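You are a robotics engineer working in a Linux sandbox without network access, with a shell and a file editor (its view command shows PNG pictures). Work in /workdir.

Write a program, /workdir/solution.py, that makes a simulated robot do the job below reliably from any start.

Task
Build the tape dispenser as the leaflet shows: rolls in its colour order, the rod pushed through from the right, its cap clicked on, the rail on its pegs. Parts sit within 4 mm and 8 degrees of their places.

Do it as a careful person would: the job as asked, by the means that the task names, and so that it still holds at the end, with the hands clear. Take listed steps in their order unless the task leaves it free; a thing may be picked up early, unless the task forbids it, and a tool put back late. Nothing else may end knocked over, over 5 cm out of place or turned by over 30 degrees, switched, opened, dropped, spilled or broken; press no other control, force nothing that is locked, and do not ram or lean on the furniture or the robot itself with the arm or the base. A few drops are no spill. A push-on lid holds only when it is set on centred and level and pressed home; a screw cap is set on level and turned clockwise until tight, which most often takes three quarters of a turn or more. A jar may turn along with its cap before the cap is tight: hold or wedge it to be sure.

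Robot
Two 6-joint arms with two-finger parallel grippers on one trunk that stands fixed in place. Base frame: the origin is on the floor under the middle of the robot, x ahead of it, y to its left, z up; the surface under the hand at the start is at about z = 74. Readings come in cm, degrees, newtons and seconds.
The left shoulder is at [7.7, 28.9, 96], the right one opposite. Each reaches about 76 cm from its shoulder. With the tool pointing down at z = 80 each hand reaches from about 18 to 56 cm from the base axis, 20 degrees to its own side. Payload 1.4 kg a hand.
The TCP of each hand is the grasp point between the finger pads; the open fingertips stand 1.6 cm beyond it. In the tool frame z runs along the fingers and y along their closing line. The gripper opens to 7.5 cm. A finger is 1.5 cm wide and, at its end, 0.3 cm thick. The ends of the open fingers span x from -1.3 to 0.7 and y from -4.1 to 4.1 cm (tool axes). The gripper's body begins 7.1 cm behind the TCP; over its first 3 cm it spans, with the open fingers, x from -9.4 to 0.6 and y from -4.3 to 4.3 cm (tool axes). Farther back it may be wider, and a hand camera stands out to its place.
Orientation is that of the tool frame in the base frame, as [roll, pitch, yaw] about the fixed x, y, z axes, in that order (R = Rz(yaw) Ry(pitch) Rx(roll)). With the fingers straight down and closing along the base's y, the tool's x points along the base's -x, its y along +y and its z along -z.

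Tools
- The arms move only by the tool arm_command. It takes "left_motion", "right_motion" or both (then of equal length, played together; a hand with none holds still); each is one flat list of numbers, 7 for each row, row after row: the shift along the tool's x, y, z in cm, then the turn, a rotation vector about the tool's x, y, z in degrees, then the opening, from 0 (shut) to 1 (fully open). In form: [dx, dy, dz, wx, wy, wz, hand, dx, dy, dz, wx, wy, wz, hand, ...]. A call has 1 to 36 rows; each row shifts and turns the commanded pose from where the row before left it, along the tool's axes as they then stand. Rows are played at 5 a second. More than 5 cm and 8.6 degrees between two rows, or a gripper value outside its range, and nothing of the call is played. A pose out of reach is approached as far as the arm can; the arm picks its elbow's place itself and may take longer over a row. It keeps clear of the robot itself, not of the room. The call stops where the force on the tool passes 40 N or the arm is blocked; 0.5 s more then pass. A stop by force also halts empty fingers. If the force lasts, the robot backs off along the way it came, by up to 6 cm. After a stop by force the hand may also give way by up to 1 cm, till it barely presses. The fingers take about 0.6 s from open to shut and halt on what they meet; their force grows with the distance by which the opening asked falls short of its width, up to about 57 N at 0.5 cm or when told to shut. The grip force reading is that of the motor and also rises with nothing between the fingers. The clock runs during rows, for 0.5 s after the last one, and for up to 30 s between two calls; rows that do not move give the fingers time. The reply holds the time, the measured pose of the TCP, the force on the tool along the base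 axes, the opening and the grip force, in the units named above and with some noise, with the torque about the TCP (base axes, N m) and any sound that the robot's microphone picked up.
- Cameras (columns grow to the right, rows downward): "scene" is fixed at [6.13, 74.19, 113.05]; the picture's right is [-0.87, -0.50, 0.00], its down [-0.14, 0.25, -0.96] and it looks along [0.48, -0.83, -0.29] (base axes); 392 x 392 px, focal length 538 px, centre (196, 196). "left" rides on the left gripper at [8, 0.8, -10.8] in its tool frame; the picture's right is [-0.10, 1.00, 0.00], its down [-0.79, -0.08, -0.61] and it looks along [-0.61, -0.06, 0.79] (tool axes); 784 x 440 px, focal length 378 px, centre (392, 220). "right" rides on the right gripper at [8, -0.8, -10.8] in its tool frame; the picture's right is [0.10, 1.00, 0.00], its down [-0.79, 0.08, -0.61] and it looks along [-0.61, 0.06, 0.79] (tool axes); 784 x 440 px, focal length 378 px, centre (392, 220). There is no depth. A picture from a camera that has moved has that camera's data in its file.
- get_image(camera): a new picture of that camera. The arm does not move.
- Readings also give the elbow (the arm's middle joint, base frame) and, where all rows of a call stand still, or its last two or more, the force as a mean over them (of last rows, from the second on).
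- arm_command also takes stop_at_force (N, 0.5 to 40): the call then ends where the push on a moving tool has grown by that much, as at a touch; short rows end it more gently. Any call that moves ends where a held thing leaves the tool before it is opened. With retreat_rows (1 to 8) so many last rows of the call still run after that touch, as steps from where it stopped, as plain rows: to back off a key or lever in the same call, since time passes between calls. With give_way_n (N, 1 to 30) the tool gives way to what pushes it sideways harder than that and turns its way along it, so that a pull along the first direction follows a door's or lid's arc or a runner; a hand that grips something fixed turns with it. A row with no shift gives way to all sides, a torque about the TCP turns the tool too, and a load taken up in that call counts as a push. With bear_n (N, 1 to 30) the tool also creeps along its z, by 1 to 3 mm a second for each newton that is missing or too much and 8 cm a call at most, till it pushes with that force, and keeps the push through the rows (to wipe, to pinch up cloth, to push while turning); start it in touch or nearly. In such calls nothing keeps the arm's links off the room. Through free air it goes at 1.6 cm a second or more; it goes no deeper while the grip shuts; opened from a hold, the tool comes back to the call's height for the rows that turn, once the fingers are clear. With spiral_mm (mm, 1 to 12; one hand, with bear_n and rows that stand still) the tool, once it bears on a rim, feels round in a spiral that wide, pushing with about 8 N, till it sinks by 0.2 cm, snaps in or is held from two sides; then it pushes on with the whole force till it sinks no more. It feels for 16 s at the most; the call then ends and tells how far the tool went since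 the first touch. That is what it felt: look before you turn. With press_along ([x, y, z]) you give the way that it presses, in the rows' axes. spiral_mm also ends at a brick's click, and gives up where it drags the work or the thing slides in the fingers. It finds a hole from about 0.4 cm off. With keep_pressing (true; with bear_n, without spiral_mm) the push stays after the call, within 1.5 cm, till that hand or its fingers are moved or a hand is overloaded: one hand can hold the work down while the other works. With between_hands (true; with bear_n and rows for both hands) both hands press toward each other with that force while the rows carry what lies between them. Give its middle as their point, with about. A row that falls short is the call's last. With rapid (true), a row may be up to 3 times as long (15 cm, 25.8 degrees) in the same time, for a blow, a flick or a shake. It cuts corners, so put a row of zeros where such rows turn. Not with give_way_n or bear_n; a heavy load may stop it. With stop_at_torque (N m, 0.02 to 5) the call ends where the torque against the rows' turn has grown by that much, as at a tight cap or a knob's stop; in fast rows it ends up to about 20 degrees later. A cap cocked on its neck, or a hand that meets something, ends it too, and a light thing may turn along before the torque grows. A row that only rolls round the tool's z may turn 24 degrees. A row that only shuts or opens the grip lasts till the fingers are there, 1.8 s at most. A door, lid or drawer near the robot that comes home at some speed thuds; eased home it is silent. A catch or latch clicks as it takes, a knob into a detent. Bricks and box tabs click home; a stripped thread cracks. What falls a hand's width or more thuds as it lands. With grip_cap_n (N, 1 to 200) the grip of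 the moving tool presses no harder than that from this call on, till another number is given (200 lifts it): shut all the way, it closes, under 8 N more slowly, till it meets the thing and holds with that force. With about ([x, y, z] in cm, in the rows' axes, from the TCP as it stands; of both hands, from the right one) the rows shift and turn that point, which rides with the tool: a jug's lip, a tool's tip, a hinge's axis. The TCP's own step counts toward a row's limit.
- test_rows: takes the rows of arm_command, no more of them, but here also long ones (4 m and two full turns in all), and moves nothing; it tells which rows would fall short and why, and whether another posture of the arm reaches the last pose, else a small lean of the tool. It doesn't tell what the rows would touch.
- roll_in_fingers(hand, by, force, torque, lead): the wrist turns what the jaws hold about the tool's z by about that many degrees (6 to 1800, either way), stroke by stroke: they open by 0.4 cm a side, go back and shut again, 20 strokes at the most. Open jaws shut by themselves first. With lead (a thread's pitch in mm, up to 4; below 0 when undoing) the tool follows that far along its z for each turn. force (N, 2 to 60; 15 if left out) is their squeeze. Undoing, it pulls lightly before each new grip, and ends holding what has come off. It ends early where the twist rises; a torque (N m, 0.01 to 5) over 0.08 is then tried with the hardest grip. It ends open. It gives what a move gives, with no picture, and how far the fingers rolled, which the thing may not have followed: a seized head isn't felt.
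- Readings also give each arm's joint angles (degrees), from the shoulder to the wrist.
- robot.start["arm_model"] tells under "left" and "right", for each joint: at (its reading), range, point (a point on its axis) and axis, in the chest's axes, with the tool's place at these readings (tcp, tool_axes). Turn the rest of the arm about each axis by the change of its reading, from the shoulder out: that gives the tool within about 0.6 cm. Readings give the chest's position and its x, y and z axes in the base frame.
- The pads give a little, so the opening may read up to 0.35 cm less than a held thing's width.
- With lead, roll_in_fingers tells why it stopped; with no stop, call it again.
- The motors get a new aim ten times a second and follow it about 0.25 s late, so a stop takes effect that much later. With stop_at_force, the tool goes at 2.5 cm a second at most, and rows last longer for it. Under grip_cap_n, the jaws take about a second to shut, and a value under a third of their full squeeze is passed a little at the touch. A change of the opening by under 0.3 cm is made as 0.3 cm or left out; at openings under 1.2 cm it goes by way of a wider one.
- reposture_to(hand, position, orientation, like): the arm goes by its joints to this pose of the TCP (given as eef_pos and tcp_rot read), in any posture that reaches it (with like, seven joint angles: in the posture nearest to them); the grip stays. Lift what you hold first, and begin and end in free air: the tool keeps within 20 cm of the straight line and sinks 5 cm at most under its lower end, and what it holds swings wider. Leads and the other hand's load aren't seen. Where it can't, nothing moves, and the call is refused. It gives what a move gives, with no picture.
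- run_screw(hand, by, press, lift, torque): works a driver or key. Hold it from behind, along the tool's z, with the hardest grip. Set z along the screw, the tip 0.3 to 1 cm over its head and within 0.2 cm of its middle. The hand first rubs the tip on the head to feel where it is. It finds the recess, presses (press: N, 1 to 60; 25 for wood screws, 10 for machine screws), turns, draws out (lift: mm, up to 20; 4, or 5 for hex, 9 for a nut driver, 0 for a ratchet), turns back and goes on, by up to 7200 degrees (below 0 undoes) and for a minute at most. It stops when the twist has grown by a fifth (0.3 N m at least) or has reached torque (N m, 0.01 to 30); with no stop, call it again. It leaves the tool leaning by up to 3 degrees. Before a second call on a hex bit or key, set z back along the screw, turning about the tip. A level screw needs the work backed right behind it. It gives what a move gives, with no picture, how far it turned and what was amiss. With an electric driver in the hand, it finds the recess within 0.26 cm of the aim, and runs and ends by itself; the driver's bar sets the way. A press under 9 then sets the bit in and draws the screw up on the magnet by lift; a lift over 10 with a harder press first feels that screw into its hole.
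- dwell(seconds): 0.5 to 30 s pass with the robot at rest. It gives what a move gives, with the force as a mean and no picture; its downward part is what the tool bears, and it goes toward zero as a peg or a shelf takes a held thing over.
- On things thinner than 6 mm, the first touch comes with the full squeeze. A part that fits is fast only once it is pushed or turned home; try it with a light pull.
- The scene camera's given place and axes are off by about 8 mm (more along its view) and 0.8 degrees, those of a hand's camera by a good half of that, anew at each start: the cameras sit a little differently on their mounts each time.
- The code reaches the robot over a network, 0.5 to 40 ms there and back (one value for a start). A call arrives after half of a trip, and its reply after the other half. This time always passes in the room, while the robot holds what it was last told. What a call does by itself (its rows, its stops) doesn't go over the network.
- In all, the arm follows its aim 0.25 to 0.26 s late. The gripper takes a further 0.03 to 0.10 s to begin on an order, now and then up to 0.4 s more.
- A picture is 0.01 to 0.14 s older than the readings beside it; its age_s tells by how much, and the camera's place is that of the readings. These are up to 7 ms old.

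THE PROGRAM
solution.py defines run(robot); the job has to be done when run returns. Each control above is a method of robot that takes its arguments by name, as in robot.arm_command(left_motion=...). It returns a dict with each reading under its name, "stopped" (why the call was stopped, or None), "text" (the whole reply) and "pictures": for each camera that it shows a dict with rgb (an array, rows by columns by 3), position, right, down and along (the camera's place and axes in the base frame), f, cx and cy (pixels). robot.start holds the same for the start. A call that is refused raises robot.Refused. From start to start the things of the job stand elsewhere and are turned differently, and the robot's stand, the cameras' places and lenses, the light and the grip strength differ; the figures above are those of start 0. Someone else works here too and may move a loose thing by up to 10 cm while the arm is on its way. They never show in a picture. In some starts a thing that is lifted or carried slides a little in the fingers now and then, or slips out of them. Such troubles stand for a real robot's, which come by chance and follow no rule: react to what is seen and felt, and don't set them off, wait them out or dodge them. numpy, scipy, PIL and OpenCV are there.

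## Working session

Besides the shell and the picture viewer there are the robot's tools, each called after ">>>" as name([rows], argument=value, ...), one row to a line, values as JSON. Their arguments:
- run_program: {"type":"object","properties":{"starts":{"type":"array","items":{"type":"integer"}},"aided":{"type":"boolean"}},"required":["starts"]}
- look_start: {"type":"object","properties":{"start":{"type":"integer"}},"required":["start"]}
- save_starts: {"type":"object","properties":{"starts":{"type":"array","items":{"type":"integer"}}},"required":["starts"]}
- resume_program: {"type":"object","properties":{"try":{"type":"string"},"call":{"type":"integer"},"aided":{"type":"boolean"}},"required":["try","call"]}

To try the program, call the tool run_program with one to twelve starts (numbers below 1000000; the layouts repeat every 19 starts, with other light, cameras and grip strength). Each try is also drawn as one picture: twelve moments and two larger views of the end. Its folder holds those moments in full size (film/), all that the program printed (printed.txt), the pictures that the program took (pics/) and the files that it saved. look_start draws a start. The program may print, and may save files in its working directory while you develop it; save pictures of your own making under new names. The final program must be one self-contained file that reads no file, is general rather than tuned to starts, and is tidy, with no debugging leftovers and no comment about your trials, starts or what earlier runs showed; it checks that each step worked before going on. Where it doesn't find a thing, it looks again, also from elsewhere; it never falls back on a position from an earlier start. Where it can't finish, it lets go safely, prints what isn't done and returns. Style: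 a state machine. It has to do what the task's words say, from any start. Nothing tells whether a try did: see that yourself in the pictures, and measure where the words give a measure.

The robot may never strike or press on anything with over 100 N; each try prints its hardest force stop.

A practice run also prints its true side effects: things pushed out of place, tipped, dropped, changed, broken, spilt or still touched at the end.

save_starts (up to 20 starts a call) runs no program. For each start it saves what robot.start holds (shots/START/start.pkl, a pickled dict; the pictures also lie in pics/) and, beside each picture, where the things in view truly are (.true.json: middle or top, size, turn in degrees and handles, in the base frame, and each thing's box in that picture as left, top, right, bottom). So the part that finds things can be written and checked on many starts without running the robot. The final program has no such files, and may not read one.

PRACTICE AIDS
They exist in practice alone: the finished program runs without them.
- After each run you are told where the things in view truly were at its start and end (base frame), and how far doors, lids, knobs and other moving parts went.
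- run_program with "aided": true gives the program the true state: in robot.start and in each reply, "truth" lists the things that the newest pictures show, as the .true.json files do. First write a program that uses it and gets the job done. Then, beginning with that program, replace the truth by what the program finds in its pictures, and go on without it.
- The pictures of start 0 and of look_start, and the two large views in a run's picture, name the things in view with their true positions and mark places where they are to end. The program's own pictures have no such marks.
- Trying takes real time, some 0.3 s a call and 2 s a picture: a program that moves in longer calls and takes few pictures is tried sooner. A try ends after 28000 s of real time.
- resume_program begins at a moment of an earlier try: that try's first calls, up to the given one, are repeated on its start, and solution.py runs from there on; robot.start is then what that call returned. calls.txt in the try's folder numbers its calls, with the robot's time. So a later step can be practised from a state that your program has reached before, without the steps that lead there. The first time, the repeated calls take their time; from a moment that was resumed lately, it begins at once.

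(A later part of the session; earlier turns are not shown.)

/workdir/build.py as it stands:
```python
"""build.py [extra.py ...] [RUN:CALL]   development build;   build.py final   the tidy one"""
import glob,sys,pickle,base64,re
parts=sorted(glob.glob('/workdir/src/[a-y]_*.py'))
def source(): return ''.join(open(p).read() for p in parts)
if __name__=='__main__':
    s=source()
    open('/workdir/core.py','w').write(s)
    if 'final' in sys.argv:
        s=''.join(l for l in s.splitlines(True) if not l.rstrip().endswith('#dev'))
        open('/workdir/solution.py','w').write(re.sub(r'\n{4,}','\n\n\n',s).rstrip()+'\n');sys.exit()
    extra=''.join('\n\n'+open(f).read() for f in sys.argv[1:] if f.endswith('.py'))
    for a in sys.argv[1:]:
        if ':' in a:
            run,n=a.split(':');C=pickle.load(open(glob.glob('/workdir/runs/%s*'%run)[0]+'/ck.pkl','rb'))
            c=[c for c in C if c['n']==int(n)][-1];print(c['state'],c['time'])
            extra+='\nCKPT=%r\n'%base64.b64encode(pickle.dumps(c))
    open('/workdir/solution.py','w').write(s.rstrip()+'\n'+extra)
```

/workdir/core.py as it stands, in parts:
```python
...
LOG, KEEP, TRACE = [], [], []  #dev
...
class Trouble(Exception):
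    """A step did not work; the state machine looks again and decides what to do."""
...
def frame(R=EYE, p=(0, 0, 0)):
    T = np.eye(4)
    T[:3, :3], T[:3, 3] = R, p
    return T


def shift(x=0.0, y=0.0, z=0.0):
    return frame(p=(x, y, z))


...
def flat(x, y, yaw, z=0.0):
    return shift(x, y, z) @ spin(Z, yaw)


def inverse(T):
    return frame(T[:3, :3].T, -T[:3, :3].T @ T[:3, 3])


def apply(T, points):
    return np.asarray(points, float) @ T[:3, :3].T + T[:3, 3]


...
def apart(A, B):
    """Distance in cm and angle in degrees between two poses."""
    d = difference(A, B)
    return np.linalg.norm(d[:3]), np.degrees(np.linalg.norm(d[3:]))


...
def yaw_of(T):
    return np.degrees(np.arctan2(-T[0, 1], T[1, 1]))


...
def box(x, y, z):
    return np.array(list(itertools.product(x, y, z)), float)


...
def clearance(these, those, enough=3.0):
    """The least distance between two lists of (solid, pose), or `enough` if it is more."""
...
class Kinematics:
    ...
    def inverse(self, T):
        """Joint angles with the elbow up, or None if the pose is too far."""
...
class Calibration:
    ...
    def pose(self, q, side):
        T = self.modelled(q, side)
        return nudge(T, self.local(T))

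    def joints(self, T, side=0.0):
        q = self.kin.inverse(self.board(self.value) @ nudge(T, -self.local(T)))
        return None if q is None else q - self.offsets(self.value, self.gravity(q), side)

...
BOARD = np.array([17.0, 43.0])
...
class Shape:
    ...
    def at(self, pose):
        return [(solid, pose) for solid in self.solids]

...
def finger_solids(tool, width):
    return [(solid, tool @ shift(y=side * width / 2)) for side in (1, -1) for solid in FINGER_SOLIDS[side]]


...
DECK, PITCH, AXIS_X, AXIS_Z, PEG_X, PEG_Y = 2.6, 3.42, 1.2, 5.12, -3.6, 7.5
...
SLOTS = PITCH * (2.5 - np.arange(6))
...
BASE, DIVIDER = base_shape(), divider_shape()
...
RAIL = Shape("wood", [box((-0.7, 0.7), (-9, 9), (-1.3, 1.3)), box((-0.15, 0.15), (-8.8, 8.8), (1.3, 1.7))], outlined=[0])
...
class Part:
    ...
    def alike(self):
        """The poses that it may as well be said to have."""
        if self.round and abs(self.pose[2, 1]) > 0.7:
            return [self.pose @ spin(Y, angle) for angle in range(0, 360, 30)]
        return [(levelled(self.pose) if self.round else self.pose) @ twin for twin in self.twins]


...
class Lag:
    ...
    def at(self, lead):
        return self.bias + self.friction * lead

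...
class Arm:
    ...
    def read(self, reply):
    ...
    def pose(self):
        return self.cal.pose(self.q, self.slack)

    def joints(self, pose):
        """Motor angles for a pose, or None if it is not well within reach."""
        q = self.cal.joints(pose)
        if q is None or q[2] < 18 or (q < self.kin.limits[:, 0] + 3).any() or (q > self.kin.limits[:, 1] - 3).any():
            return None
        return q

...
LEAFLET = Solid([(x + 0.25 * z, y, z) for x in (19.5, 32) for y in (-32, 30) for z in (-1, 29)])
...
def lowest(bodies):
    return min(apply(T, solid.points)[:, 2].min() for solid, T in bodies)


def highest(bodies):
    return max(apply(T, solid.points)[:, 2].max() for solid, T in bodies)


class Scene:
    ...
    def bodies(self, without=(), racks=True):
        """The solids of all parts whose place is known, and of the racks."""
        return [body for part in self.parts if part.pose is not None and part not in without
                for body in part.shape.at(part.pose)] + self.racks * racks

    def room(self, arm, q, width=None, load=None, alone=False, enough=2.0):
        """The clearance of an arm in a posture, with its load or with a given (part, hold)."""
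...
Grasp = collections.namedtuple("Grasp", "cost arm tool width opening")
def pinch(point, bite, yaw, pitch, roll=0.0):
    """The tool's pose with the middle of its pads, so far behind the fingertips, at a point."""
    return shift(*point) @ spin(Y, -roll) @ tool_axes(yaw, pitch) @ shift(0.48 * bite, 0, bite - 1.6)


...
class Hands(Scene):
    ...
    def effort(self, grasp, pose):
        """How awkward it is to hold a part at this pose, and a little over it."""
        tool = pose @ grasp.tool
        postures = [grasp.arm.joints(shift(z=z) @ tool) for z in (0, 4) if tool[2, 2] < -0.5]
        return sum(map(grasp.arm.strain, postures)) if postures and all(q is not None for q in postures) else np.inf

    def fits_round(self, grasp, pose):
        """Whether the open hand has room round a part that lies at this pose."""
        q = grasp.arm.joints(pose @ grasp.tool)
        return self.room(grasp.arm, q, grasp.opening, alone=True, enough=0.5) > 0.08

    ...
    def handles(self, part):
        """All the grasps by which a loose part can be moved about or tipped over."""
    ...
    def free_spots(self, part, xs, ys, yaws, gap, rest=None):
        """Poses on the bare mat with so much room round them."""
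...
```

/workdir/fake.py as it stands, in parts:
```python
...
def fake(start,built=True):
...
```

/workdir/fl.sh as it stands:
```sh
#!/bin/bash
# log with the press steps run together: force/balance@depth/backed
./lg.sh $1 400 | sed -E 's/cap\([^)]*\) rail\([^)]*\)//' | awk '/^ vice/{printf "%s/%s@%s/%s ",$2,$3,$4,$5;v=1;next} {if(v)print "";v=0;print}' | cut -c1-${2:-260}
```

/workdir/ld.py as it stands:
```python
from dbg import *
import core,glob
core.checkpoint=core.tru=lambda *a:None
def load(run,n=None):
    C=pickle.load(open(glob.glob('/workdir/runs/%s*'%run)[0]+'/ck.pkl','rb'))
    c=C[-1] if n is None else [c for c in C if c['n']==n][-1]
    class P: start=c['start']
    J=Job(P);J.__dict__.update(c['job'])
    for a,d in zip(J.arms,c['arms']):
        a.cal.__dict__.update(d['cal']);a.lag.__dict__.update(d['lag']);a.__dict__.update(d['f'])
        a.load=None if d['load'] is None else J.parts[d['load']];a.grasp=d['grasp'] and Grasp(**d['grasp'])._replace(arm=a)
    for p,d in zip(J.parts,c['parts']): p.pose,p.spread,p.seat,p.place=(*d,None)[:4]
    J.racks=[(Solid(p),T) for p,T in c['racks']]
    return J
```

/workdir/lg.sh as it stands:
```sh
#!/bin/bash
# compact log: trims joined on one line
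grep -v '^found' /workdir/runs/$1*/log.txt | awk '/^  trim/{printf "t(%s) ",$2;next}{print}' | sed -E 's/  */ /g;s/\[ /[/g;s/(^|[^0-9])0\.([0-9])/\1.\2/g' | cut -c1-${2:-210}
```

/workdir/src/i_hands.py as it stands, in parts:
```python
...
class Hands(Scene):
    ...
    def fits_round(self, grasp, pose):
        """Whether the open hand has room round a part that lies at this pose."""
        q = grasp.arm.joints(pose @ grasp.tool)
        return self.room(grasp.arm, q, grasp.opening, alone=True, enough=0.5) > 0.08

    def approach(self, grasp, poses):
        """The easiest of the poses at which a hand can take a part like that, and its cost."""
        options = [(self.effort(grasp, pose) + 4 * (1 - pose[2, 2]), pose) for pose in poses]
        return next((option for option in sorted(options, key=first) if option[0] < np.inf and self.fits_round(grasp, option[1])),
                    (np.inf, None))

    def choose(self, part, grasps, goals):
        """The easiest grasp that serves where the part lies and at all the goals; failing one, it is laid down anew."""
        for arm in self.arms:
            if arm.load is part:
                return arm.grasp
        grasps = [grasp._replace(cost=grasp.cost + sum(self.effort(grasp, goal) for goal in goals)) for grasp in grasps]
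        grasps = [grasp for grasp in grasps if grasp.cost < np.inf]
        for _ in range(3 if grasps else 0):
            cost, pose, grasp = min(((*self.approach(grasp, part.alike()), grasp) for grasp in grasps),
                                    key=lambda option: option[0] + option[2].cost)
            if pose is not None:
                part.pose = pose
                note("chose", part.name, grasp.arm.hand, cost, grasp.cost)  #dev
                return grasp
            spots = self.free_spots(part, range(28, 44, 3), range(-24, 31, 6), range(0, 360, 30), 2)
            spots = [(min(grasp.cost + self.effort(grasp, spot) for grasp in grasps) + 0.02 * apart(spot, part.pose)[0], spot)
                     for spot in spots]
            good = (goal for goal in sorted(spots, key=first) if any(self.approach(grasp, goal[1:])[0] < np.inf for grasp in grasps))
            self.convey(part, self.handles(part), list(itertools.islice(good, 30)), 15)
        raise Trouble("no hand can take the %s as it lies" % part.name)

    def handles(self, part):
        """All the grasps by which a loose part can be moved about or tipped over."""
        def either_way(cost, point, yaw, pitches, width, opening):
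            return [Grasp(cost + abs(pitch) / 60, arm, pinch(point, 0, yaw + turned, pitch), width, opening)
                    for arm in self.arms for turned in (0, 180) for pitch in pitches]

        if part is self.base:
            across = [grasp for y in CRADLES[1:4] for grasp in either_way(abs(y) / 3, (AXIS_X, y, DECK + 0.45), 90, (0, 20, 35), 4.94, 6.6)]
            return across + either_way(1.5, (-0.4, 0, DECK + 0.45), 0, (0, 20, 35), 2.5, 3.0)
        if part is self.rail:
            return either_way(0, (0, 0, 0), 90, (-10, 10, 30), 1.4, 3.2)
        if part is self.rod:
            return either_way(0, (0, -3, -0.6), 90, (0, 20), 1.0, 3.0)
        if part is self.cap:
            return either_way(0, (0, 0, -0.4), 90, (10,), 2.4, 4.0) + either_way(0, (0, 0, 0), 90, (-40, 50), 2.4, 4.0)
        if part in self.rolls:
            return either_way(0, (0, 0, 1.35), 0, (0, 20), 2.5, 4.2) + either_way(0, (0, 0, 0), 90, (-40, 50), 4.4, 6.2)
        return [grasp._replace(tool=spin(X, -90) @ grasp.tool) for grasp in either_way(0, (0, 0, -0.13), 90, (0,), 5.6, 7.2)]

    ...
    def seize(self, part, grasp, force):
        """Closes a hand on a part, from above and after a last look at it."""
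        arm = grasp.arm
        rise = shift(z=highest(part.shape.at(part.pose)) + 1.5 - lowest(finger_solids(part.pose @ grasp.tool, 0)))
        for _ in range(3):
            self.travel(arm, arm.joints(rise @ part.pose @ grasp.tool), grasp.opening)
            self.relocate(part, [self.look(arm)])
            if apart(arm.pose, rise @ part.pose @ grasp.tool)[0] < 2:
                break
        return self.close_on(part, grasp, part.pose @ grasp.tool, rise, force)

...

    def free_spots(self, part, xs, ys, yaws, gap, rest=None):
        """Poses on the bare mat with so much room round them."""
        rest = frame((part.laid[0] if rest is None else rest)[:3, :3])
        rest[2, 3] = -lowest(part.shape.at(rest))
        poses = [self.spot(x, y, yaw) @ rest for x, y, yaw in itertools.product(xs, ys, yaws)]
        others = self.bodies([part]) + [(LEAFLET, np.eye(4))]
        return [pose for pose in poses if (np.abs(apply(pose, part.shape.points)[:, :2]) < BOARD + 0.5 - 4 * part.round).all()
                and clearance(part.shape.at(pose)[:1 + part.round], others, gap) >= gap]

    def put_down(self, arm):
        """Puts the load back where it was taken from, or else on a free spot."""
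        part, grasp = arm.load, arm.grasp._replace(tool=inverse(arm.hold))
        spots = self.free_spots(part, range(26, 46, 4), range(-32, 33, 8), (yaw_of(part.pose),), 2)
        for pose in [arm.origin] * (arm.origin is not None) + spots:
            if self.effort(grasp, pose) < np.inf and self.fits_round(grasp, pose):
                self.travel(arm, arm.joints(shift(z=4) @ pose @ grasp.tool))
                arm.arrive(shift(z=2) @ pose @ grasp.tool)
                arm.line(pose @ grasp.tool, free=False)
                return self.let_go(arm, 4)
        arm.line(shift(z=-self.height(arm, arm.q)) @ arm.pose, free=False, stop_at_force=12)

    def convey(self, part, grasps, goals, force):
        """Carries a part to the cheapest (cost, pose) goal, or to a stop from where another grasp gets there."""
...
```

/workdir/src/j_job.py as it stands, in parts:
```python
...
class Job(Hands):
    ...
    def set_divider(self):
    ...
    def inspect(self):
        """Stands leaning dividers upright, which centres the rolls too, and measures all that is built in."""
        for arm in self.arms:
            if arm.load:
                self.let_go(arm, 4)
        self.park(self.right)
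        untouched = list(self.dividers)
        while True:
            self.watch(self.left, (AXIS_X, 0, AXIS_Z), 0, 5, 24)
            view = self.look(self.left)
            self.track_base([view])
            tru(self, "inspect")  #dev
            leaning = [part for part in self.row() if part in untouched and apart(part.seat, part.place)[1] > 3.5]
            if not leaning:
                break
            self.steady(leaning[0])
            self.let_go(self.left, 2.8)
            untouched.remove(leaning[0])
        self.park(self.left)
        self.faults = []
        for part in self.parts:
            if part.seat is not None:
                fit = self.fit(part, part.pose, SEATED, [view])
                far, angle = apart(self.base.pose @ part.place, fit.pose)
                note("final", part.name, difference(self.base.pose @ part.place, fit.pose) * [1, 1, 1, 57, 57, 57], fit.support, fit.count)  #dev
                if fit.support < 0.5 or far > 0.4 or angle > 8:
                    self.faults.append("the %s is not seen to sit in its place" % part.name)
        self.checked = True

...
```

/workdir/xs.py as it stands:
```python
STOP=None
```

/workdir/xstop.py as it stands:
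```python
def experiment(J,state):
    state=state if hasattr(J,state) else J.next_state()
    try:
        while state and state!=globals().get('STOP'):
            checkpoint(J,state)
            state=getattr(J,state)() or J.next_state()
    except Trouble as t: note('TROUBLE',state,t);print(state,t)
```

```bash
cd /workdir; ./fl.sh 050_start40 200 | awk '/== set_divider/{n++} n>=5' | head -70; for s in 52 43 51; do echo; grep -E '^final|TROUBLE|^convey' runs/050_start$s/log.txt | tail -19 | sed -E 's/  */ /g'; done
```

```text
== set_divider call 188 t 423.40
look 55 left True [-.09 -.11 .03] 430.40
hold [-.01 -.16 -.5 -2.85 .39 -.08] .97 160 [.02 .05 .03 .32 .31 .45]
track [-.04 -.06 .04] 1.00 81 .0/.00 -3.0/1.00 .4/1.00
poise [.14 -.38 -.62 .16 -.13 -.63 .14 -.42 -.64 .16 -.16 -.65]
t(.82) look 56 left True [.01 .05 .02] 433.40
hold [0. .01 0. 0. -.02 .03] .99 160 [.03 .05 .03 .32 .31 .44]
track [0. .01 -.04] 1.00 81 .0/.00 -3.2/1.00 -.3/.97
poise [.15 .16 -.05 .17 .19 -.05 .15 .2 -.08 .17 .23 -.08]
t(1.96) t(1.09) t(1.12) t(1.62) look 57 left True [-0. .02 .01] 442.80
hold [-.01 -.02 -.02 .09 -.14 -.06] .99 160 [.03 .05 .03 .32 .3 .45]
track [0. -0. .03] 1.00 84 .0/.00 -3.3/1.00 -.5/1.00
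poise [-.18 .01 .03 -.17 -.01 .03 -.18 0. .02 -.17 -.02 .02]
t(1.14) t(1.59) t(.77) look 58 left True [.01 .07 .02] 449.90
hold [0. 0. 0. .02 .09 .06] .98 160 [.03 .05 .03 .32 .3 .44]
track [-0. -0. -0.] 1.00 83 .0/.00 -3.2/1.00 -.3/.97
poise [-.08 .06 -.07 -.05 .04 -.07 -.08 .07 -.1 -.05 .05 -.1 ]
guided [.01 -.05 -.01 .14 .1 -.03] None
look 59 left True [-.02 -.01 -.05] 456.00
track [.01 .02 .04] .99 101 -2.4/1.00 .5/.97 .0/1.00
seated divider [0. .2 -.01 -3.39 .39 -.03] .93 141
== set_divider call 206 t 456.00
chose divider left .00 .00
look 60 left True [.04 .02 .04] 466.80
relocate divider [.01 -.04 -.01 .13 -0. .05] .98 143
at grasp [-.03 -.11 -.14 -.37 -.21 -.08]
gripped 5.54 26.60 [-.15 -.17 -.27 -.38 -.13 -.04]
lifted 5.54 [-.24 -.17 -.18 -.41 .3 .01] [-.3, .1, -2.6]
look 61 left True [-.05 -.04 -0. ] 486.30
hold [-.01 -.24 -.27 -2.22 .17 .2 ] .99 149 [.02 .05 .03 .38 .3 .47]
track [-.01 -.02 .09] 1.00 82 .0/.00 .0/.00 -2.7/1.00 -2.3/1.00
poise [.08 -.8 .27 .07 -.6 .26 .08 -.8 .28 .07 -.61 .28]
t(1.73) t(1.67) t(.80) look 62 left True [.04 .05 .04] 493.70
hold [-.02 -.05 -.03 .36 -.08 .03] .99 149 [.02 .06 .03 .39 .31 .49]
track [0. -.02 -.01] 1.00 85 .0/.00 -3.2/1.00 -2.9/.98 -2.8/1.00
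poise [-.01 .06 .05 -.01 .03 .05 -.01 .06 .06 -.01 .03 .06]
guided [.07 .03 .23 .32 .22 -.01] None
look 63 left True [-.05 -.03 -.04] 499.70
track [-.01 -.07 0. ] .97 119 -4.1/.82 -.3/.99 -3.4/1.00 -.1/1.00
seated divider [-.06 .06 -.01 -.46 .08 -.1 ] .89 141
== set_divider call 225 t 499.70
chose divider left .00 .00
look 64 left True [.12 -.13 .01] 510.70
relocate divider [.03 -.02 -.01 .22 0. -.03] .73 143
at grasp [-.08 -.04 -.03 -.04 .06 -.2 ]
gripped 5.54 26.90 [-.12 -.04 -.15 .15 .06 .26]
lifted 5.54 [-.19 -.13 -.13 -.22 .26 .01] [-.1, -.9, -3.0]
STOP stopped in row 35 (left hand): the held thing left the tool; the commanded pose is now the measured one time: 526.1
left_eef_pos: [42.26, 22.36, 91.36]
left_tcp_rot: [-179.4, 13.9, 137.0]
left_wrist_force: [1.4, .6, .4]
left_ft_torque: [.0, .01, -.04]
left_gripper_width: 2.53
left_grip_force: .0
l
TROUBLE set_divider the left arm was stopped on its way: stopped in row 35 (left hand): the held thing left the tool; the commanded pose is now the measured one
== recover call 233 t 526.10
== survey call 234 t 527.20
look 65 left True [.06 -.01 -.03] 532.80
look 66 left True [-.01 -0. -.06] 538.10
look 67 left True [-.03 .02 .08] 541.00
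look 68 left True [-.06 -.04 -.04] 545.50
look 69 right True [.02 .03 -.02] 552.00
look 70 right True [.01 .01 .01] 557.30
look 71 right True [.07 -.01 .03] 561.00
look 72 right True [-.04 -.03 -.02] 565.50
relocate base [.05 .14 0. 0. 0. -.14] 1.00 765
relocate pink roll [-0. .01 -0. 0. 0. .33] .93 226
relocate yellow roll [0. 0. -.01 0. 0. .08] .99 211
relocate green roll [-0. 0. -.02 0. 0. .05] .98 360

final divider [ 0.06 0. -0.02 -0.06 0.06 0.25] 0.97 100
final divider [ 0. -0. -0.02 0.12 -0.11 -0.27] 0.99 99
final divider [ 0.04 0.05 0. -0.69 0.08 0.29] 0.91 113
final divider [ 0.03 0. -0.02 -0.12 0.07 -0.32] 0.99 99
final divider [ 0.03 0. -0.04 -0.2 -0.1 -0.41] 0.99 99
final pink roll [-0.03 0.19 0.08 -0.31 0.02 -0.05] 0.95 22
final yellow roll [-0.12 -0.04 0.16 -0.18 0.01 -0.09] 1.00 35
final green roll [-0.04 0.15 0.08 -0.51 0.04 -0.16] 0.98 57
final blue roll [-0.05 -0.01 0.08 0.16 -0.01 0.14] 0.93 54
final purple roll [-0.05 0.05 0.13 -0.33 0.03 -0.01] 0.66 50
final rod [ 0.1 -0.03 -0.04 -0.07 0.26 -0.2 ] 1.00 20
final cap [ 0.14 -0.06 -0.03 0.16 -0.14 0.17] 1.00 47
final divider [ 0.07 -0.11 -0.03 1.16 -0.24 0.4 ] 0.98 100
final divider [ 0.11 -0.04 -0.03 0.13 -0.19 0.13] 0.98 100
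final divider [ 0. -0.04 0.01 0.2 0.07 -0.19] 0.94 88
final divider [ 0.07 0.07 -0. 0.97 0.08 0.8 ] 0.97 113
final divider [ 0.03 -0.03 -0.01 0.2 0.12 -0.4 ] 0.97 99
final divider [ 0.02 -0.02 -0.03 0.13 -0.03 -0.53] 0.99 99
final rail [-0.04 -0.01 0.02 -0.08 -0.3 -0.01] 1.00 74

final divider [ 0.04 0.02 -0. 0.1 -0.22 -0.11] 0.81 100
final divider [ 0.07 0. -0.03 -0.16 -0.27 0.71] 1.00 100
final divider [ 0.11 0.16 -0.04 -2.7 0.06 -0.25] 0.79 100
final divider [ 0.04 -0.07 0. 0.73 -0.35 0.34] 0.95 100
final divider [0.05 0.04 0.02 0.16 0.06 0.39] 0.93 104
final pink roll [-0.2 -0.16 0.12 0.11 -0.01 0.11] 0.98 51
final yellow roll [-0.18 0.07 0.15 -0.61 0.05 -0.05] 0.57 56
final green roll [-0.16 0.29 0.09 -1.16 0.09 -0.45] 0.95 56
final blue roll [-0.21 -0.31 0.08 0.03 -0. 0.15] 0.41 37
final purple roll [-0.23 -0.14 0.15 0.89 -0.07 -0.64] 0.47 19
final rod [ 0.15 0.14 -0.15 0.08 0.16 -0.28] 1.00 21
final cap [ 0.03 0.2 -0.03 0.08 -0.25 0.48] 1.00 48
final divider [ 0.01 0.07 -0.05 -0.6 -0.34 -0.06] 0.78 98
final divider [ 0.02 0.08 -0.04 -0.33 -0.24 0.03] 0.77 93
final divider [-0.05 0.08 -0.01 -0.34 0.13 0.83] 0.98 99
final divider [ 0.06 0.15 -0.09 -2.34 0.01 -0.21] 0.82 98
final divider [-0.07 0.04 0.02 0.31 0.09 0.28] 0.92 99
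final divider [-0.04 0.14 0. 0.19 0.05 0.54] 0.89 113
final rail [-0.12 0.1 0.05 0.17 -0.17 0.25] 0.96 75

final divider [ 0.06 0.05 -0.03 -0.75 0.05 0.53] 0.69 100
final divider [ 0.04 0.02 -0. 0.22 -0.21 0.22] 0.86 88
final divider [ 0.08 0.03 -0.01 0.09 -0.22 0.11] 0.83 100
final divider [-0.01 0.01 -0.01 -0.06 -0.03 0.3 ] 0.80 99
final divider [ 0.1 0.04 -0.01 -0.34 -0.51 0.04] 0.92 100
final pink roll [-0.09 0.13 0.15 -0.03 0. -0.09] 0.86 21
final yellow roll [-0.06 -0.03 0.06 -0.25 0.02 0.02] 1.00 56
final green roll [-0.05 0.25 0.1 -0.12 0.01 0.02] 0.96 56
final blue roll [-0.08 -0.12 0.11 0.28 -0.02 0.05] 0.74 23
final purple roll [-0.03 0.22 0.05 -0.49 0.04 0.02] 1.00 49
final rod [ 0.05 -0.56 -0.14 -0.43 0.4 -0.09] 0.08 25
final cap [-0.05 0. 0.16 0.34 -0.2 0.39] 1.00 49
final divider [0.02 0.07 0.01 0.61 0.11 0.6 ] 0.70 113
final divider [ 0.05 0.02 -0.03 -0.3 -0.12 0.51] 0.71 100
final divider [ 0.01 -0.01 0.02 0.02 0.04 0.32] 0.86 88
final divider [ 0.06 0.03 0.01 -0.2 -0.09 0.11] 0.85 100
final divider [ 0.01 0. -0.02 0.02 -0.03 0.35] 0.80 99
final divider [ 0.09 0.03 -0.01 -0.17 -0.45 0.05] 0.91 100
final rail [-0.01 0.05 -0.01 0.14 -0.16 -0.03] 0.99 75
```

View /workdir/runs/050_start40/film.png

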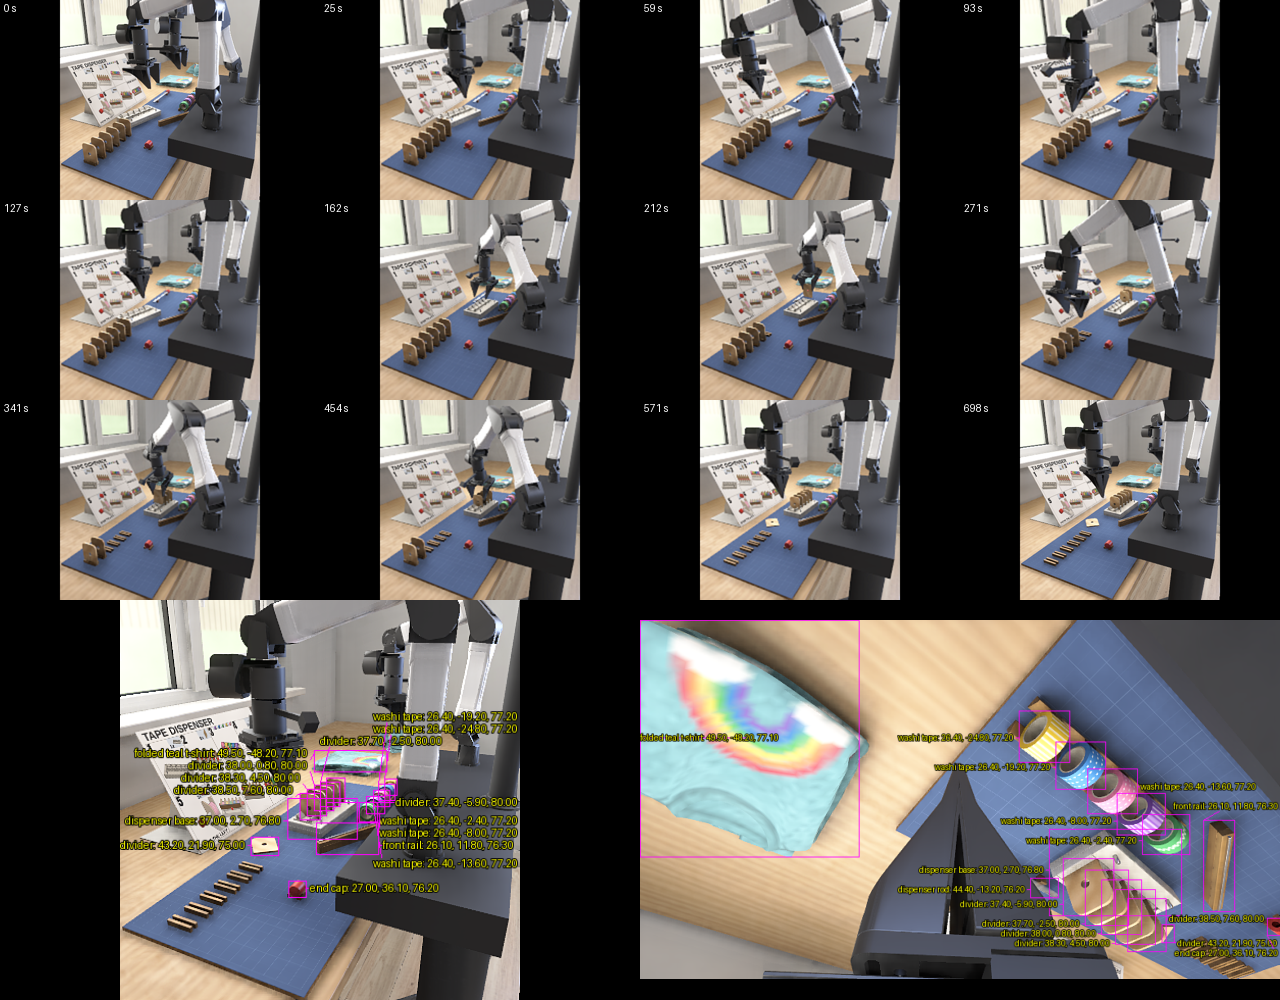

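```bash
cd /workdir; ./fl.sh 050_start40 200 | grep -nE '==|TROUBLE|convey|found' | cut -c1-150 | head -60;  grep found runs/050_start40/log.txt | tail -22; cat > t2.py <<'E'
from ld import *
J=load('050_start40')
part=[d for d in J.dividers if d.seat is None][0];print(part.pose,J.base.pose[:3,3],J.rail.pose[:3,3],yaw_of(J.rail.pose),J.cap.pose[:3,3],apply(inverse(J.left.cal.robot),part.pose[:3,3]))
g=Grasp(9, J.left, pinch((0, 0.2, 1), 0, -90, 52), 5.6, 7.2)
for P in part.alike():
    for h in [g]+J.handles(part):
        q=h.arm.joints(P@h.tool)
        print(h.arm.hand,J.effort(h,P),q is not None and J.room(h.arm,q,h.opening,alone=True),lowest(finger_solids(P@h.tool,7)))
E
python3 t2.py
```

```text
1:== get_bearings call 0 t .00
4:== survey call 4 t 5.70
33:TROUBLE survey the divider is not to be seen
34:== recover call 38 t 82.00
35:== survey call 38 t 82.00
58:== read_leaflet call 56 t 126.60
61:== place_base call 59 t 139.80
63:convey base left .00 .00 4.94 [4.85 -10.87 0. ] -5.00 2.20
72:== place_base call 73 t 162.30
74:== set_divider call 73 t 162.30
97:== set_divider call 98 t 217.50
116:== set_divider call 118 t 263.10
135:== set_divider call 138 t 308.80
166:t(.84) TROUBLE set_divider the divider cannot be held steady over its place
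167:== recover call 168 t 374.70
168:== survey call 169 t 377.10
188:== set_divider call 188 t 423.40
209:== set_divider call 206 t 456.00
228:== set_divider call 225 t 499.70
243:TROUBLE set_divider the left arm was stopped on its way: stopped in row 35 (left hand): the held thing left the tool; the commanded pose is now th
244:== recover call 233 t 526.10
245:== survey call 234 t 527.20
263:== set_divider call 253 t 571.40
264:TROUBLE set_divider there is no way to carry the divider
265:== recover call 253 t 571.40
266:== survey call 253 t 571.40
285:== set_divider call 271 t 614.00
286:TROUBLE set_divider there is no way to carry the divider
287:== recover call 271 t 614.00
288:== survey call 271 t 614.00
307:== set_divider call 289 t 656.10
308:TROUBLE set_divider there is no way to carry the divider
309:== recover call 289 t 656.10
310:== survey call 289 t 656.10
329:== set_divider call 307 t 698.20
330:TROUBLE set_divider there is no way to carry the divider
331:== recover call 307 t 698.20
332:== end call 307 t 698.20
found base [10.51  2.76  0.  ] -19.50 1.00 0.75
found pink roll [ -5.53 -27.23   2.41] -0.20 0.76 0.75
found yellow roll [ -5.53 -38.44   2.44] -0.20 0.89 0.75
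found green roll [ -5.52 -16.03   2.41] 0.10 0.92 0.75
found purple roll [ -5.52 -21.63   2.42] 0.10 0.89 0.75
found rod [ 12.51 -26.76   1.4 ] -0.10 0.96 0.75
found cap [-5.01 22.48  1.41] -1.00 0.95 0.75
found divider [ 8.   18.49  3.7 ] -0.00 0.78 0.75
found rail [-5.91 -1.82  1.3 ] 150.10 0.90 0.75
found blue roll [ -5.52 -32.83   2.44] 0.30 0.70 0.62
found divider [ 7.82 22.35  3.69] 0.50 0.79 0.62
found divider [ 7.93 26.44  3.7 ] 0.50 0.74 0.62
found divider [ 7.96 30.47  3.7 ] 0.50 0.73 0.62
found divider [ 8.   34.51  3.7 ] 0.50 0.65 0.62
found divider [ 7.97 38.48  3.7 ] 0.30 0.68 0.62
found divider [11.24  8.32  0.28] 9.30 0.73 0.62
[[ 0.77 -0.    0.63 11.23]
 [ 0.63  0.01 -0.77  8.32]
 [-0.01  1.    0.01  0.29]
 [ 0.    0.    0.    1.  ]] [  5.04 -10.95   0.  ] [-5.92 -1.83  1.3 ] 150.22465313339853 [-5.02 22.47  1.41] [41.5  21.09 75.08]
left inf False 0.14253783240000684
left inf False 0.13506640590849517
left 0.0 0.08228858134789108 0.13466092135027008
right inf False 0.13506640590849517
right inf False 0.13466092135027008
left inf False -7.120844083320609
left inf False -8.37628450695966
left inf False -8.31827545145665
right inf False -8.37628450695966
right inf False -8.31827545145665
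```

```bash
cd /workdir; cat > t2.py <<'E'
from fake import *
import time
A=pinch((0,0.2,1),0,-90,52);B=pinch((0,0.3,1),0,90,-45)
for s in (2,0,14,1,13,4):
    J=fake(s)
    for p in J.rolls+J.dividers[1:]: p.seat=None
    for i,p in enumerate(J.dividers[1:]): p.pose=flat(8,22.5+4*i,0,3.7)
    for i,p in enumerate(J.rolls): p.pose=flat(-5.55,-16-5.6*i,0,2.4)
    if clearance(BASE.at(J.base.pose),RAIL.at(J.rail.pose))<2: J.rail.pose=flat(-10.7,31,0,1.3)
    part=J.dividers[1];part.pose=None
    spots=J.free_spots(part,range(22,48,3),range(-30,43,4),range(0,360,30),1.5)
    out=[]
    for arm in J.arms:
      for T in (A,B):
        g=Grasp(0,arm,T,5.6,7.2)
        seat=[J.effort(g,J.base.pose@shift(AXIS_X,y,AXIS_Z)) for y in SLOTS[[0,-1]]]
        ok=[p for p in spots if J.effort(g,p)<1.5 and J.fits_round(g,p)]
        out.append((np.round(seat,1),len(ok)))
    print(s,len(spots),out)
E
python3 t2.py
```

```text
2 248 [(array([0., 0.]), 17), (array([ 0., inf]), 40), (array([inf, inf]), 2), (array([inf, inf]), 14)]
0 282 [(array([0., 0.]), 10), (array([ 0., inf]), 40), (array([inf, inf]), 26), (array([inf, inf]), 51)]
14 330 [(array([0., 0.]), 11), (array([ 0., inf]), 46), (array([inf, inf]), 26), (array([inf, inf]), 55)]
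1 303 [(array([0., 0.]), 10), (array([ 0., inf]), 32), (array([inf, inf]), 11), (array([inf, inf]), 44)]
13 204 [(array([0., 0.]), 6), (array([ 0., inf]), 37), (array([inf, inf]), 4), (array([inf, inf]), 17)]
4 377 [(array([0., 0.]), 37), (array([ 0., inf]), 84), (array([inf, inf]), 18), (array([inf, inf]), 41)]
```

```bash
cd /workdir; cat > slides.py <<'E'
import glob,re,sys,numpy as np
for d in sorted(glob.glob('runs/%s*_start*'%(sys.argv[1] if len(sys.argv)>1 else ''))):
    try: L=open(d+'/log.txt').read().split('\n')
    except: continue
    out=[];n=0;st=''
    for l in L:
        if l.startswith('=='): st=l.split()[1]
        if l.startswith('lifted'): n+=1
        if l.startswith('hold'):
            v=np.array(re.findall(r'-?\d+\.\d*',l.split(']')[0]),float)
            if len(v)==6 and np.linalg.norm(v[:3])>0.3: out.append('%s %.1f/%.0f'%(st[4:7],np.linalg.norm(v[:3]),np.linalg.norm(v[3:])))
        if 'left the tool' in l and l.startswith('STOP'): out.append('OUT '+st)
    if n>3: print(d[5:],n,out)
E
python3 slides.py; grep -n "left the tool" -B3 -A3 runs/050_start40/calls.txt | cut -c1-250; sed -n 228,236p runs/050_start40/calls.txt | cut -c1-200
```

```text
019_start11 7 [' 0.4/1', ' 0.5/2', ' 0.4/2', ' 0.3/1']
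020_start11 12 ['div 0.3/1', 'div 0.4/1']
021_start11 5 []
036_start0 14 ['div 0.4/1', 'div 0.3/1', 'rol 0.3/1', 'OUT home_rod']
036_start17 14 ['div 0.3/1', 'div 0.3/1', 'div 0.3/3', 'ad_ 0.4/2']
036_start2 11 ['div 0.7/1', 'div 0.3/1', 'div 0.3/1', 'div 0.4/1']
036_start7 14 ['ad_ 0.6/3']
049_start21 14 []
049_start36 16 ['div 1.2/1', 'div 0.3/1', 'div 0.5/2', 'div 0.3/1', 'div 0.7/2', 'rol 0.4/0', 'rai 0.3/1', 'rai 0.4/0']
050_start40 7 ['div 0.6/1', 'div 0.5/3', 'div 0.4/2', 'OUT set_divider']
050_start43 16 ['div 0.5/1', 'div 0.4/1', '_ro 0.3/2']
050_start51 16 []
050_start52 16 ['rol 0.3/0', 'rol 0.4/2']
228 510.7 s get_image
229 513.2 s arm_command
230 515.1 s arm_command
231 516.4 s arm_command
232 517.9 s arm_command
233 526.1 s arm_command
234 527.2 s arm_command
235 530.4 s arm_command
236 532.8 s arm_command
```

```bash
cd /workdir; python3 - <<'E'
s=open('src/i_hands.py').read()
old=s[s.index('            spots = self.free_spots(part, range(28, 44, 3), range(-24, 31, 6)'):s.index('    def handles(')]
new='''            self.convey(part, self.handles(part), list(itertools.islice(self.handy_spots(part, grasps), 30)), 15)
        raise Trouble("no hand can take the %s as it lies" % part.name)

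    def handy_spots(self, part, grasps):
        """Free spots, with their cost and the best first, at and round which one of the grasps can take the part."""
        spots = self.spots(part, range(24, 50, 2), range(-27, 40, 3), range(0, 360, 15))
        costs = [min(self.effort(grasp, spot) for grasp in grasps) + 0.02 * apart(spot, part.pose)[0] for spot in spots]
        for cost, spot in sorted(zip(costs, spots), key=first):
            if cost < np.inf and self.is_free(part, spot, 1.5) and all(
                    any(self.approach(grasp, [shift(*d) @ spot])[0] < np.inf for grasp in grasps) for d in box((-0.5, 0.5), (-0.5, 0.5), (0,))):
                yield cost, spot

'''
s=s.replace(old,new)
old=s[s.index('    def free_spots('):s.index('    def put_down(')]
new='''    def spots(self, part, xs, ys, yaws, rest=None):
        """Poses in which a part lies on the mat; what can roll stays away from the rim."""
        rest = frame((part.laid[0] if rest is None else rest)[:3, :3])
        rest[2, 3] = -lowest(part.shape.at(rest))
        poses = [self.spot(x, y, yaw) @ rest for x, y, yaw in itertools.product(xs, ys, yaws)]
        return [pose for pose in poses if (np.abs(apply(pose, part.shape.points)[:, :2]) < BOARD + 0.5 - 4 * part.round).all()]

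    def is_free(self, part, pose, gap):
        return clearance(part.shape.at(pose)[:2], self.bodies([part]) + [(LEAFLET, np.eye(4))], gap) >= gap

    def free_spots(self, part, xs, ys, yaws, gap, rest=None):
        return [pose for pose in self.spots(part, xs, ys, yaws, rest) if self.is_free(part, pose, gap)]

'''
s=s.replace(old,new)
s=s.replace('''for grasp in either_way(0, (0, 0, -0.13), 90, (0,), 5.6, 7.2)]''','''for pitch in (0, -15, 15)
                for grasp in either_way(0, (0, 0, abs(pitch) / 100 - 0.13), 90, (pitch,), 5.6, 7.2)]''')
s=s.replace('''        return self.room(grasp.arm, q, grasp.opening, alone=True, enough=0.5) > 0.08''','''        return self.room(grasp.arm, q, grasp.opening, alone=True, enough=0.5) > 0.03''')
s=s.replace('''        rise = shift(z=highest(part.shape.at(part.pose)) + 1.5 - lowest(''','''        rise = shift(z=max(highest(part.shape.at(part.pose)), 1.5) + 1.5 - lowest(''')
open('src/i_hands.py','w').write(s)
s=open('src/j_job.py').read()
s=s.replace('apart(part.seat, part.place)[1] > 3.5]','apart(part.seat, part.place)[1] > 2.5]')
open('src/j_job.py','w').write(s)
E
python3 build.py xdev.py; cat > t2.py <<'E'
from ld import *
import time
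J=load('050_start40',253)
def carry(part,grasp,poses,goal,force):
    print('  ',core.LOG[-1]);part.pose=goal
class Done(Exception): pass
def take(*a): print('  ',core.LOG[-1]);raise Done
J.take=take;J.carry=carry;t=time.time()
try: J.set_divider()
except Done: pass
print(time.time()-t)
E
python3 t2.py; python3 kv.py 050_start40 2 1 66 67 68 2 3 4
```

```text
   convey divider left 4.23 0.00 5.60 [-0.35 14.    0.25] 45.00 6.68
   chose divider left 4.02 9.00
4.91778564453125
```

View /workdir/v/a.png

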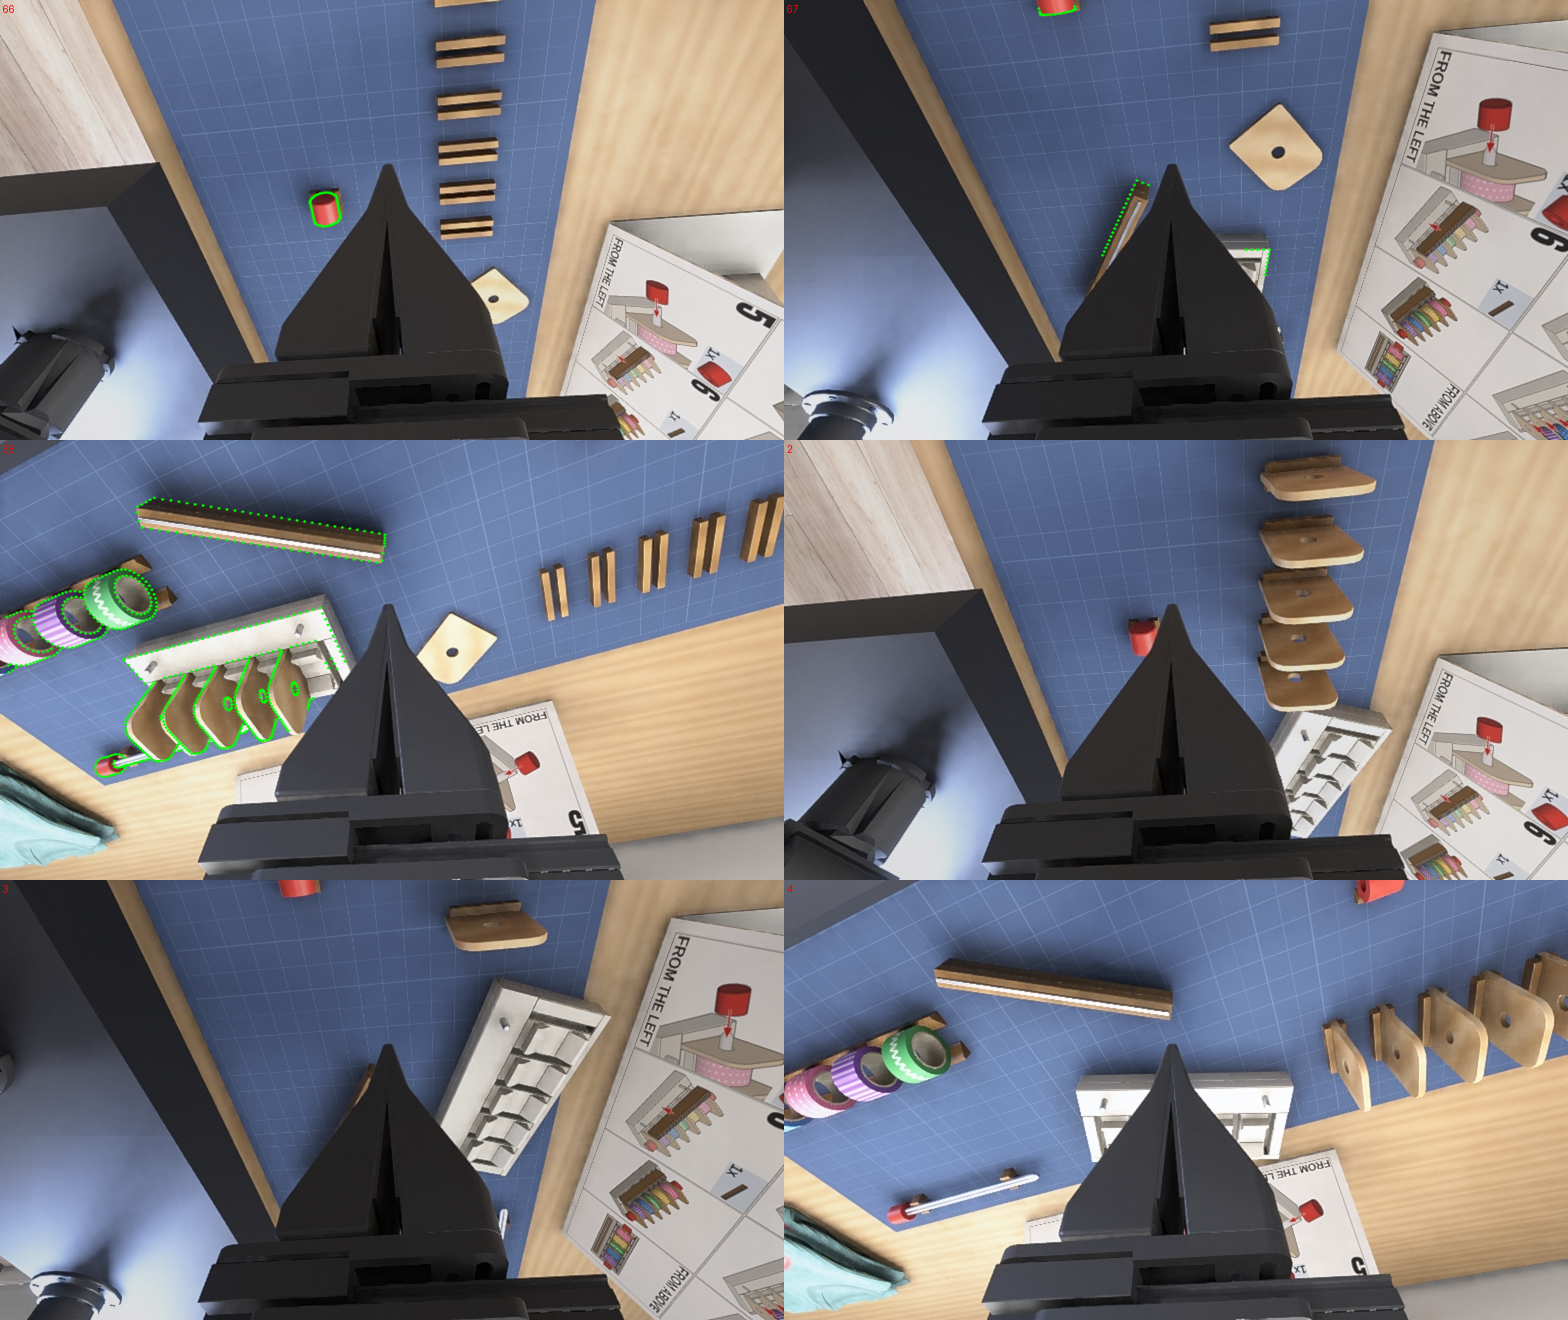

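```bash
cd /workdir; echo "STOP='set_roll'" > xs.py; python3 build.py xdev.py xstop.py xs.py 050_start40:253
```

```text
survey 571.4
```

>>> resume_program(try="050_start40", call=253)

```text
start 40: the program ran to its end; ended at 651 s after 37 calls; force stops 0; side effects: tape divider is still touched; picture: runs/051_start40/film.png
truly, at the start (base frame, cm): dispenser base middle [42.5, 16.4, 76.8], turned -110.0 degrees; divider middle [40.0, 52.1, 78.5], turned -90.0 degrees; divider middle [40.0, 48.1, 78.5], turned -90.0 degrees; divider middle [40.0, 44.1, 78.5], turned -90.0 degrees; divider middle [40.0, 40.1, 78.5], turned -90.0 degrees; divider middle [40.0, 36.1, 78.5], turned -90.0 degrees; divider middle [40.0, 32.1, 78.5], turned -90.0 degrees; washi tape middle [26.4, -13.6, 77.2], turned -180.0 degrees; washi tape middle [26.4, -24.8, 77.2], turned -180.0 degrees; washi tape middle [26.4, -2.4, 77.2], turned -180.0 degrees; washi tape middle [26.4, -19.2, 77.2], turned -180.0 degrees; washi tape middle [26.4, -8.0, 77.2], turned -180.0 degrees; dispenser rod middle [44.4, -13.2, 76.2], turned -98.0 degrees; front rail middle [26.1, 11.8, 76.3], turned 60.0 degrees; end cap middle [27.0, 36.1, 76.2], turned -90.0 degrees; blue project board middle [32.0, 13.6, 75.1], turned -90.0 degrees
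truly, at the end (base frame, cm): dispenser base middle [37.0, 2.7, 76.8], turned -95.0 degrees; divider middle [31.3, 27.5, 77.1], turned -16.0 degrees; divider middle [38.5, 7.6, 80.0], turned 85.0 degrees; divider middle [38.3, 4.5, 80.0], turned 85.0 degrees; divider middle [38.0, 0.8, 80.0], turned 85.0 degrees; divider middle [37.7, -2.5, 80.0], turned 85.0 degrees; divider middle [37.4, -5.9, 80.0], turned 85.0 degrees; washi tape middle [26.4, -13.6, 77.2], turned 0.0 degrees; washi tape middle [26.4, -24.8, 77.2], turned 0.0 degrees; washi tape middle [26.4, -2.4, 77.2], turned 0.0 degrees; washi tape middle [26.4, -19.2, 77.2], turned 0.0 degrees; washi tape middle [26.4, -8.0, 77.2], turned 0.0 degrees; dispenser rod middle [44.4, -13.2, 76.2], turned -106.0 degrees; front rail middle [26.1, 11.8, 76.3], turned 60.0 degrees; end cap middle [27.0, 36.1, 76.2], turned -90.0 degrees; blue project board middle [32.0, 13.6, 75.1], turned -90.0 degrees
set_divider the left arm has no clear way
```

```bash
cd /workdir; ./lg.sh 051 200
```

```text
== survey call 253 t 571.40
look 0 left True [.06 -.01 -.03] 573.80
look 1 left True [.01 .02 -.04] 579.10
look 2 left True [-.06 .02 .07] 582.00
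look 3 left True [-.04 -.03 .01] 586.50
look 4 right True [.01 .03 -.03] 593.00
look 5 right True [.01 -0. .02] 598.30
look 6 right True [.06 -.03 .03] 602.00
look 7 right True [-.02 .01 -.06] 606.50
relocate base [0. 0. 0. 0. 0. -.02] 1.00 777
relocate pink roll [-0. -0. -0. 0. 0. -.22] .95 221
relocate yellow roll [-0. 0. .01 0. 0. -.12] .98 211
relocate green roll [0. 0. -0. 0. 0. .01] .98 360
relocate blue roll [0. 0. 0. 0. 0. -.08] .90 220
relocate purple roll [.01 0. .01 0. 0. -.1 ] .96 274
relocate rod [0. 0. 0. -0. -0. -.02] .95 525
relocate cap [-0. 0. -0. 0. 0. -.1] .99 389
relocate divider [-0. -.01 0. .25 .08 -.02] .89 1117
relocate rail [0. -0. 0. 0. 0. .01] .91 613
== set_divider call 271 t 612.40
convey divider left 4.25 .00 5.60 [-.36 14.01 .25] 45.00 6.69
look 8 left True [-.04 .11 .04] 621.90
relocate divider [.02 -.01 -.02 .69 .02 .07] .91 196
at grasp [-.04 -.01 -.01 .2 -.06 -.11]
gripped 5.57 17.20 [-.16 .02 -.08 .24 .07 .17]
lifted 5.57 [-.05 -.03 .02 .13 .13 -.1 ] [-.2, -.5, -2.7]
down [.1 -.03 .08 -.07 -.44 .08]
look 9 left True [-.06 -.08 -.16] 640.80
relocate divider [-.08 -.15 -.03 .23 0. -.18] .88 196
chose divider left 4.04 9.00
look 10 left True [-.02 .16 .02] 643.70
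relocate divider [-.01 .02 -0. -.43 -.55 .02] .98 190
at grasp [.05 -.08 .02 .07 -.02 -.09]
gripped 5.52 27.40 [.08 -.1 .02 .06 -.01 -.15]
lifted 5.52 [-.21 .02 -.36 .11 .16 -.13] [3.9, -1.6, -2.1]
TROUBLE set_divider the left arm has no clear way
== end call 290 t 650.50
```

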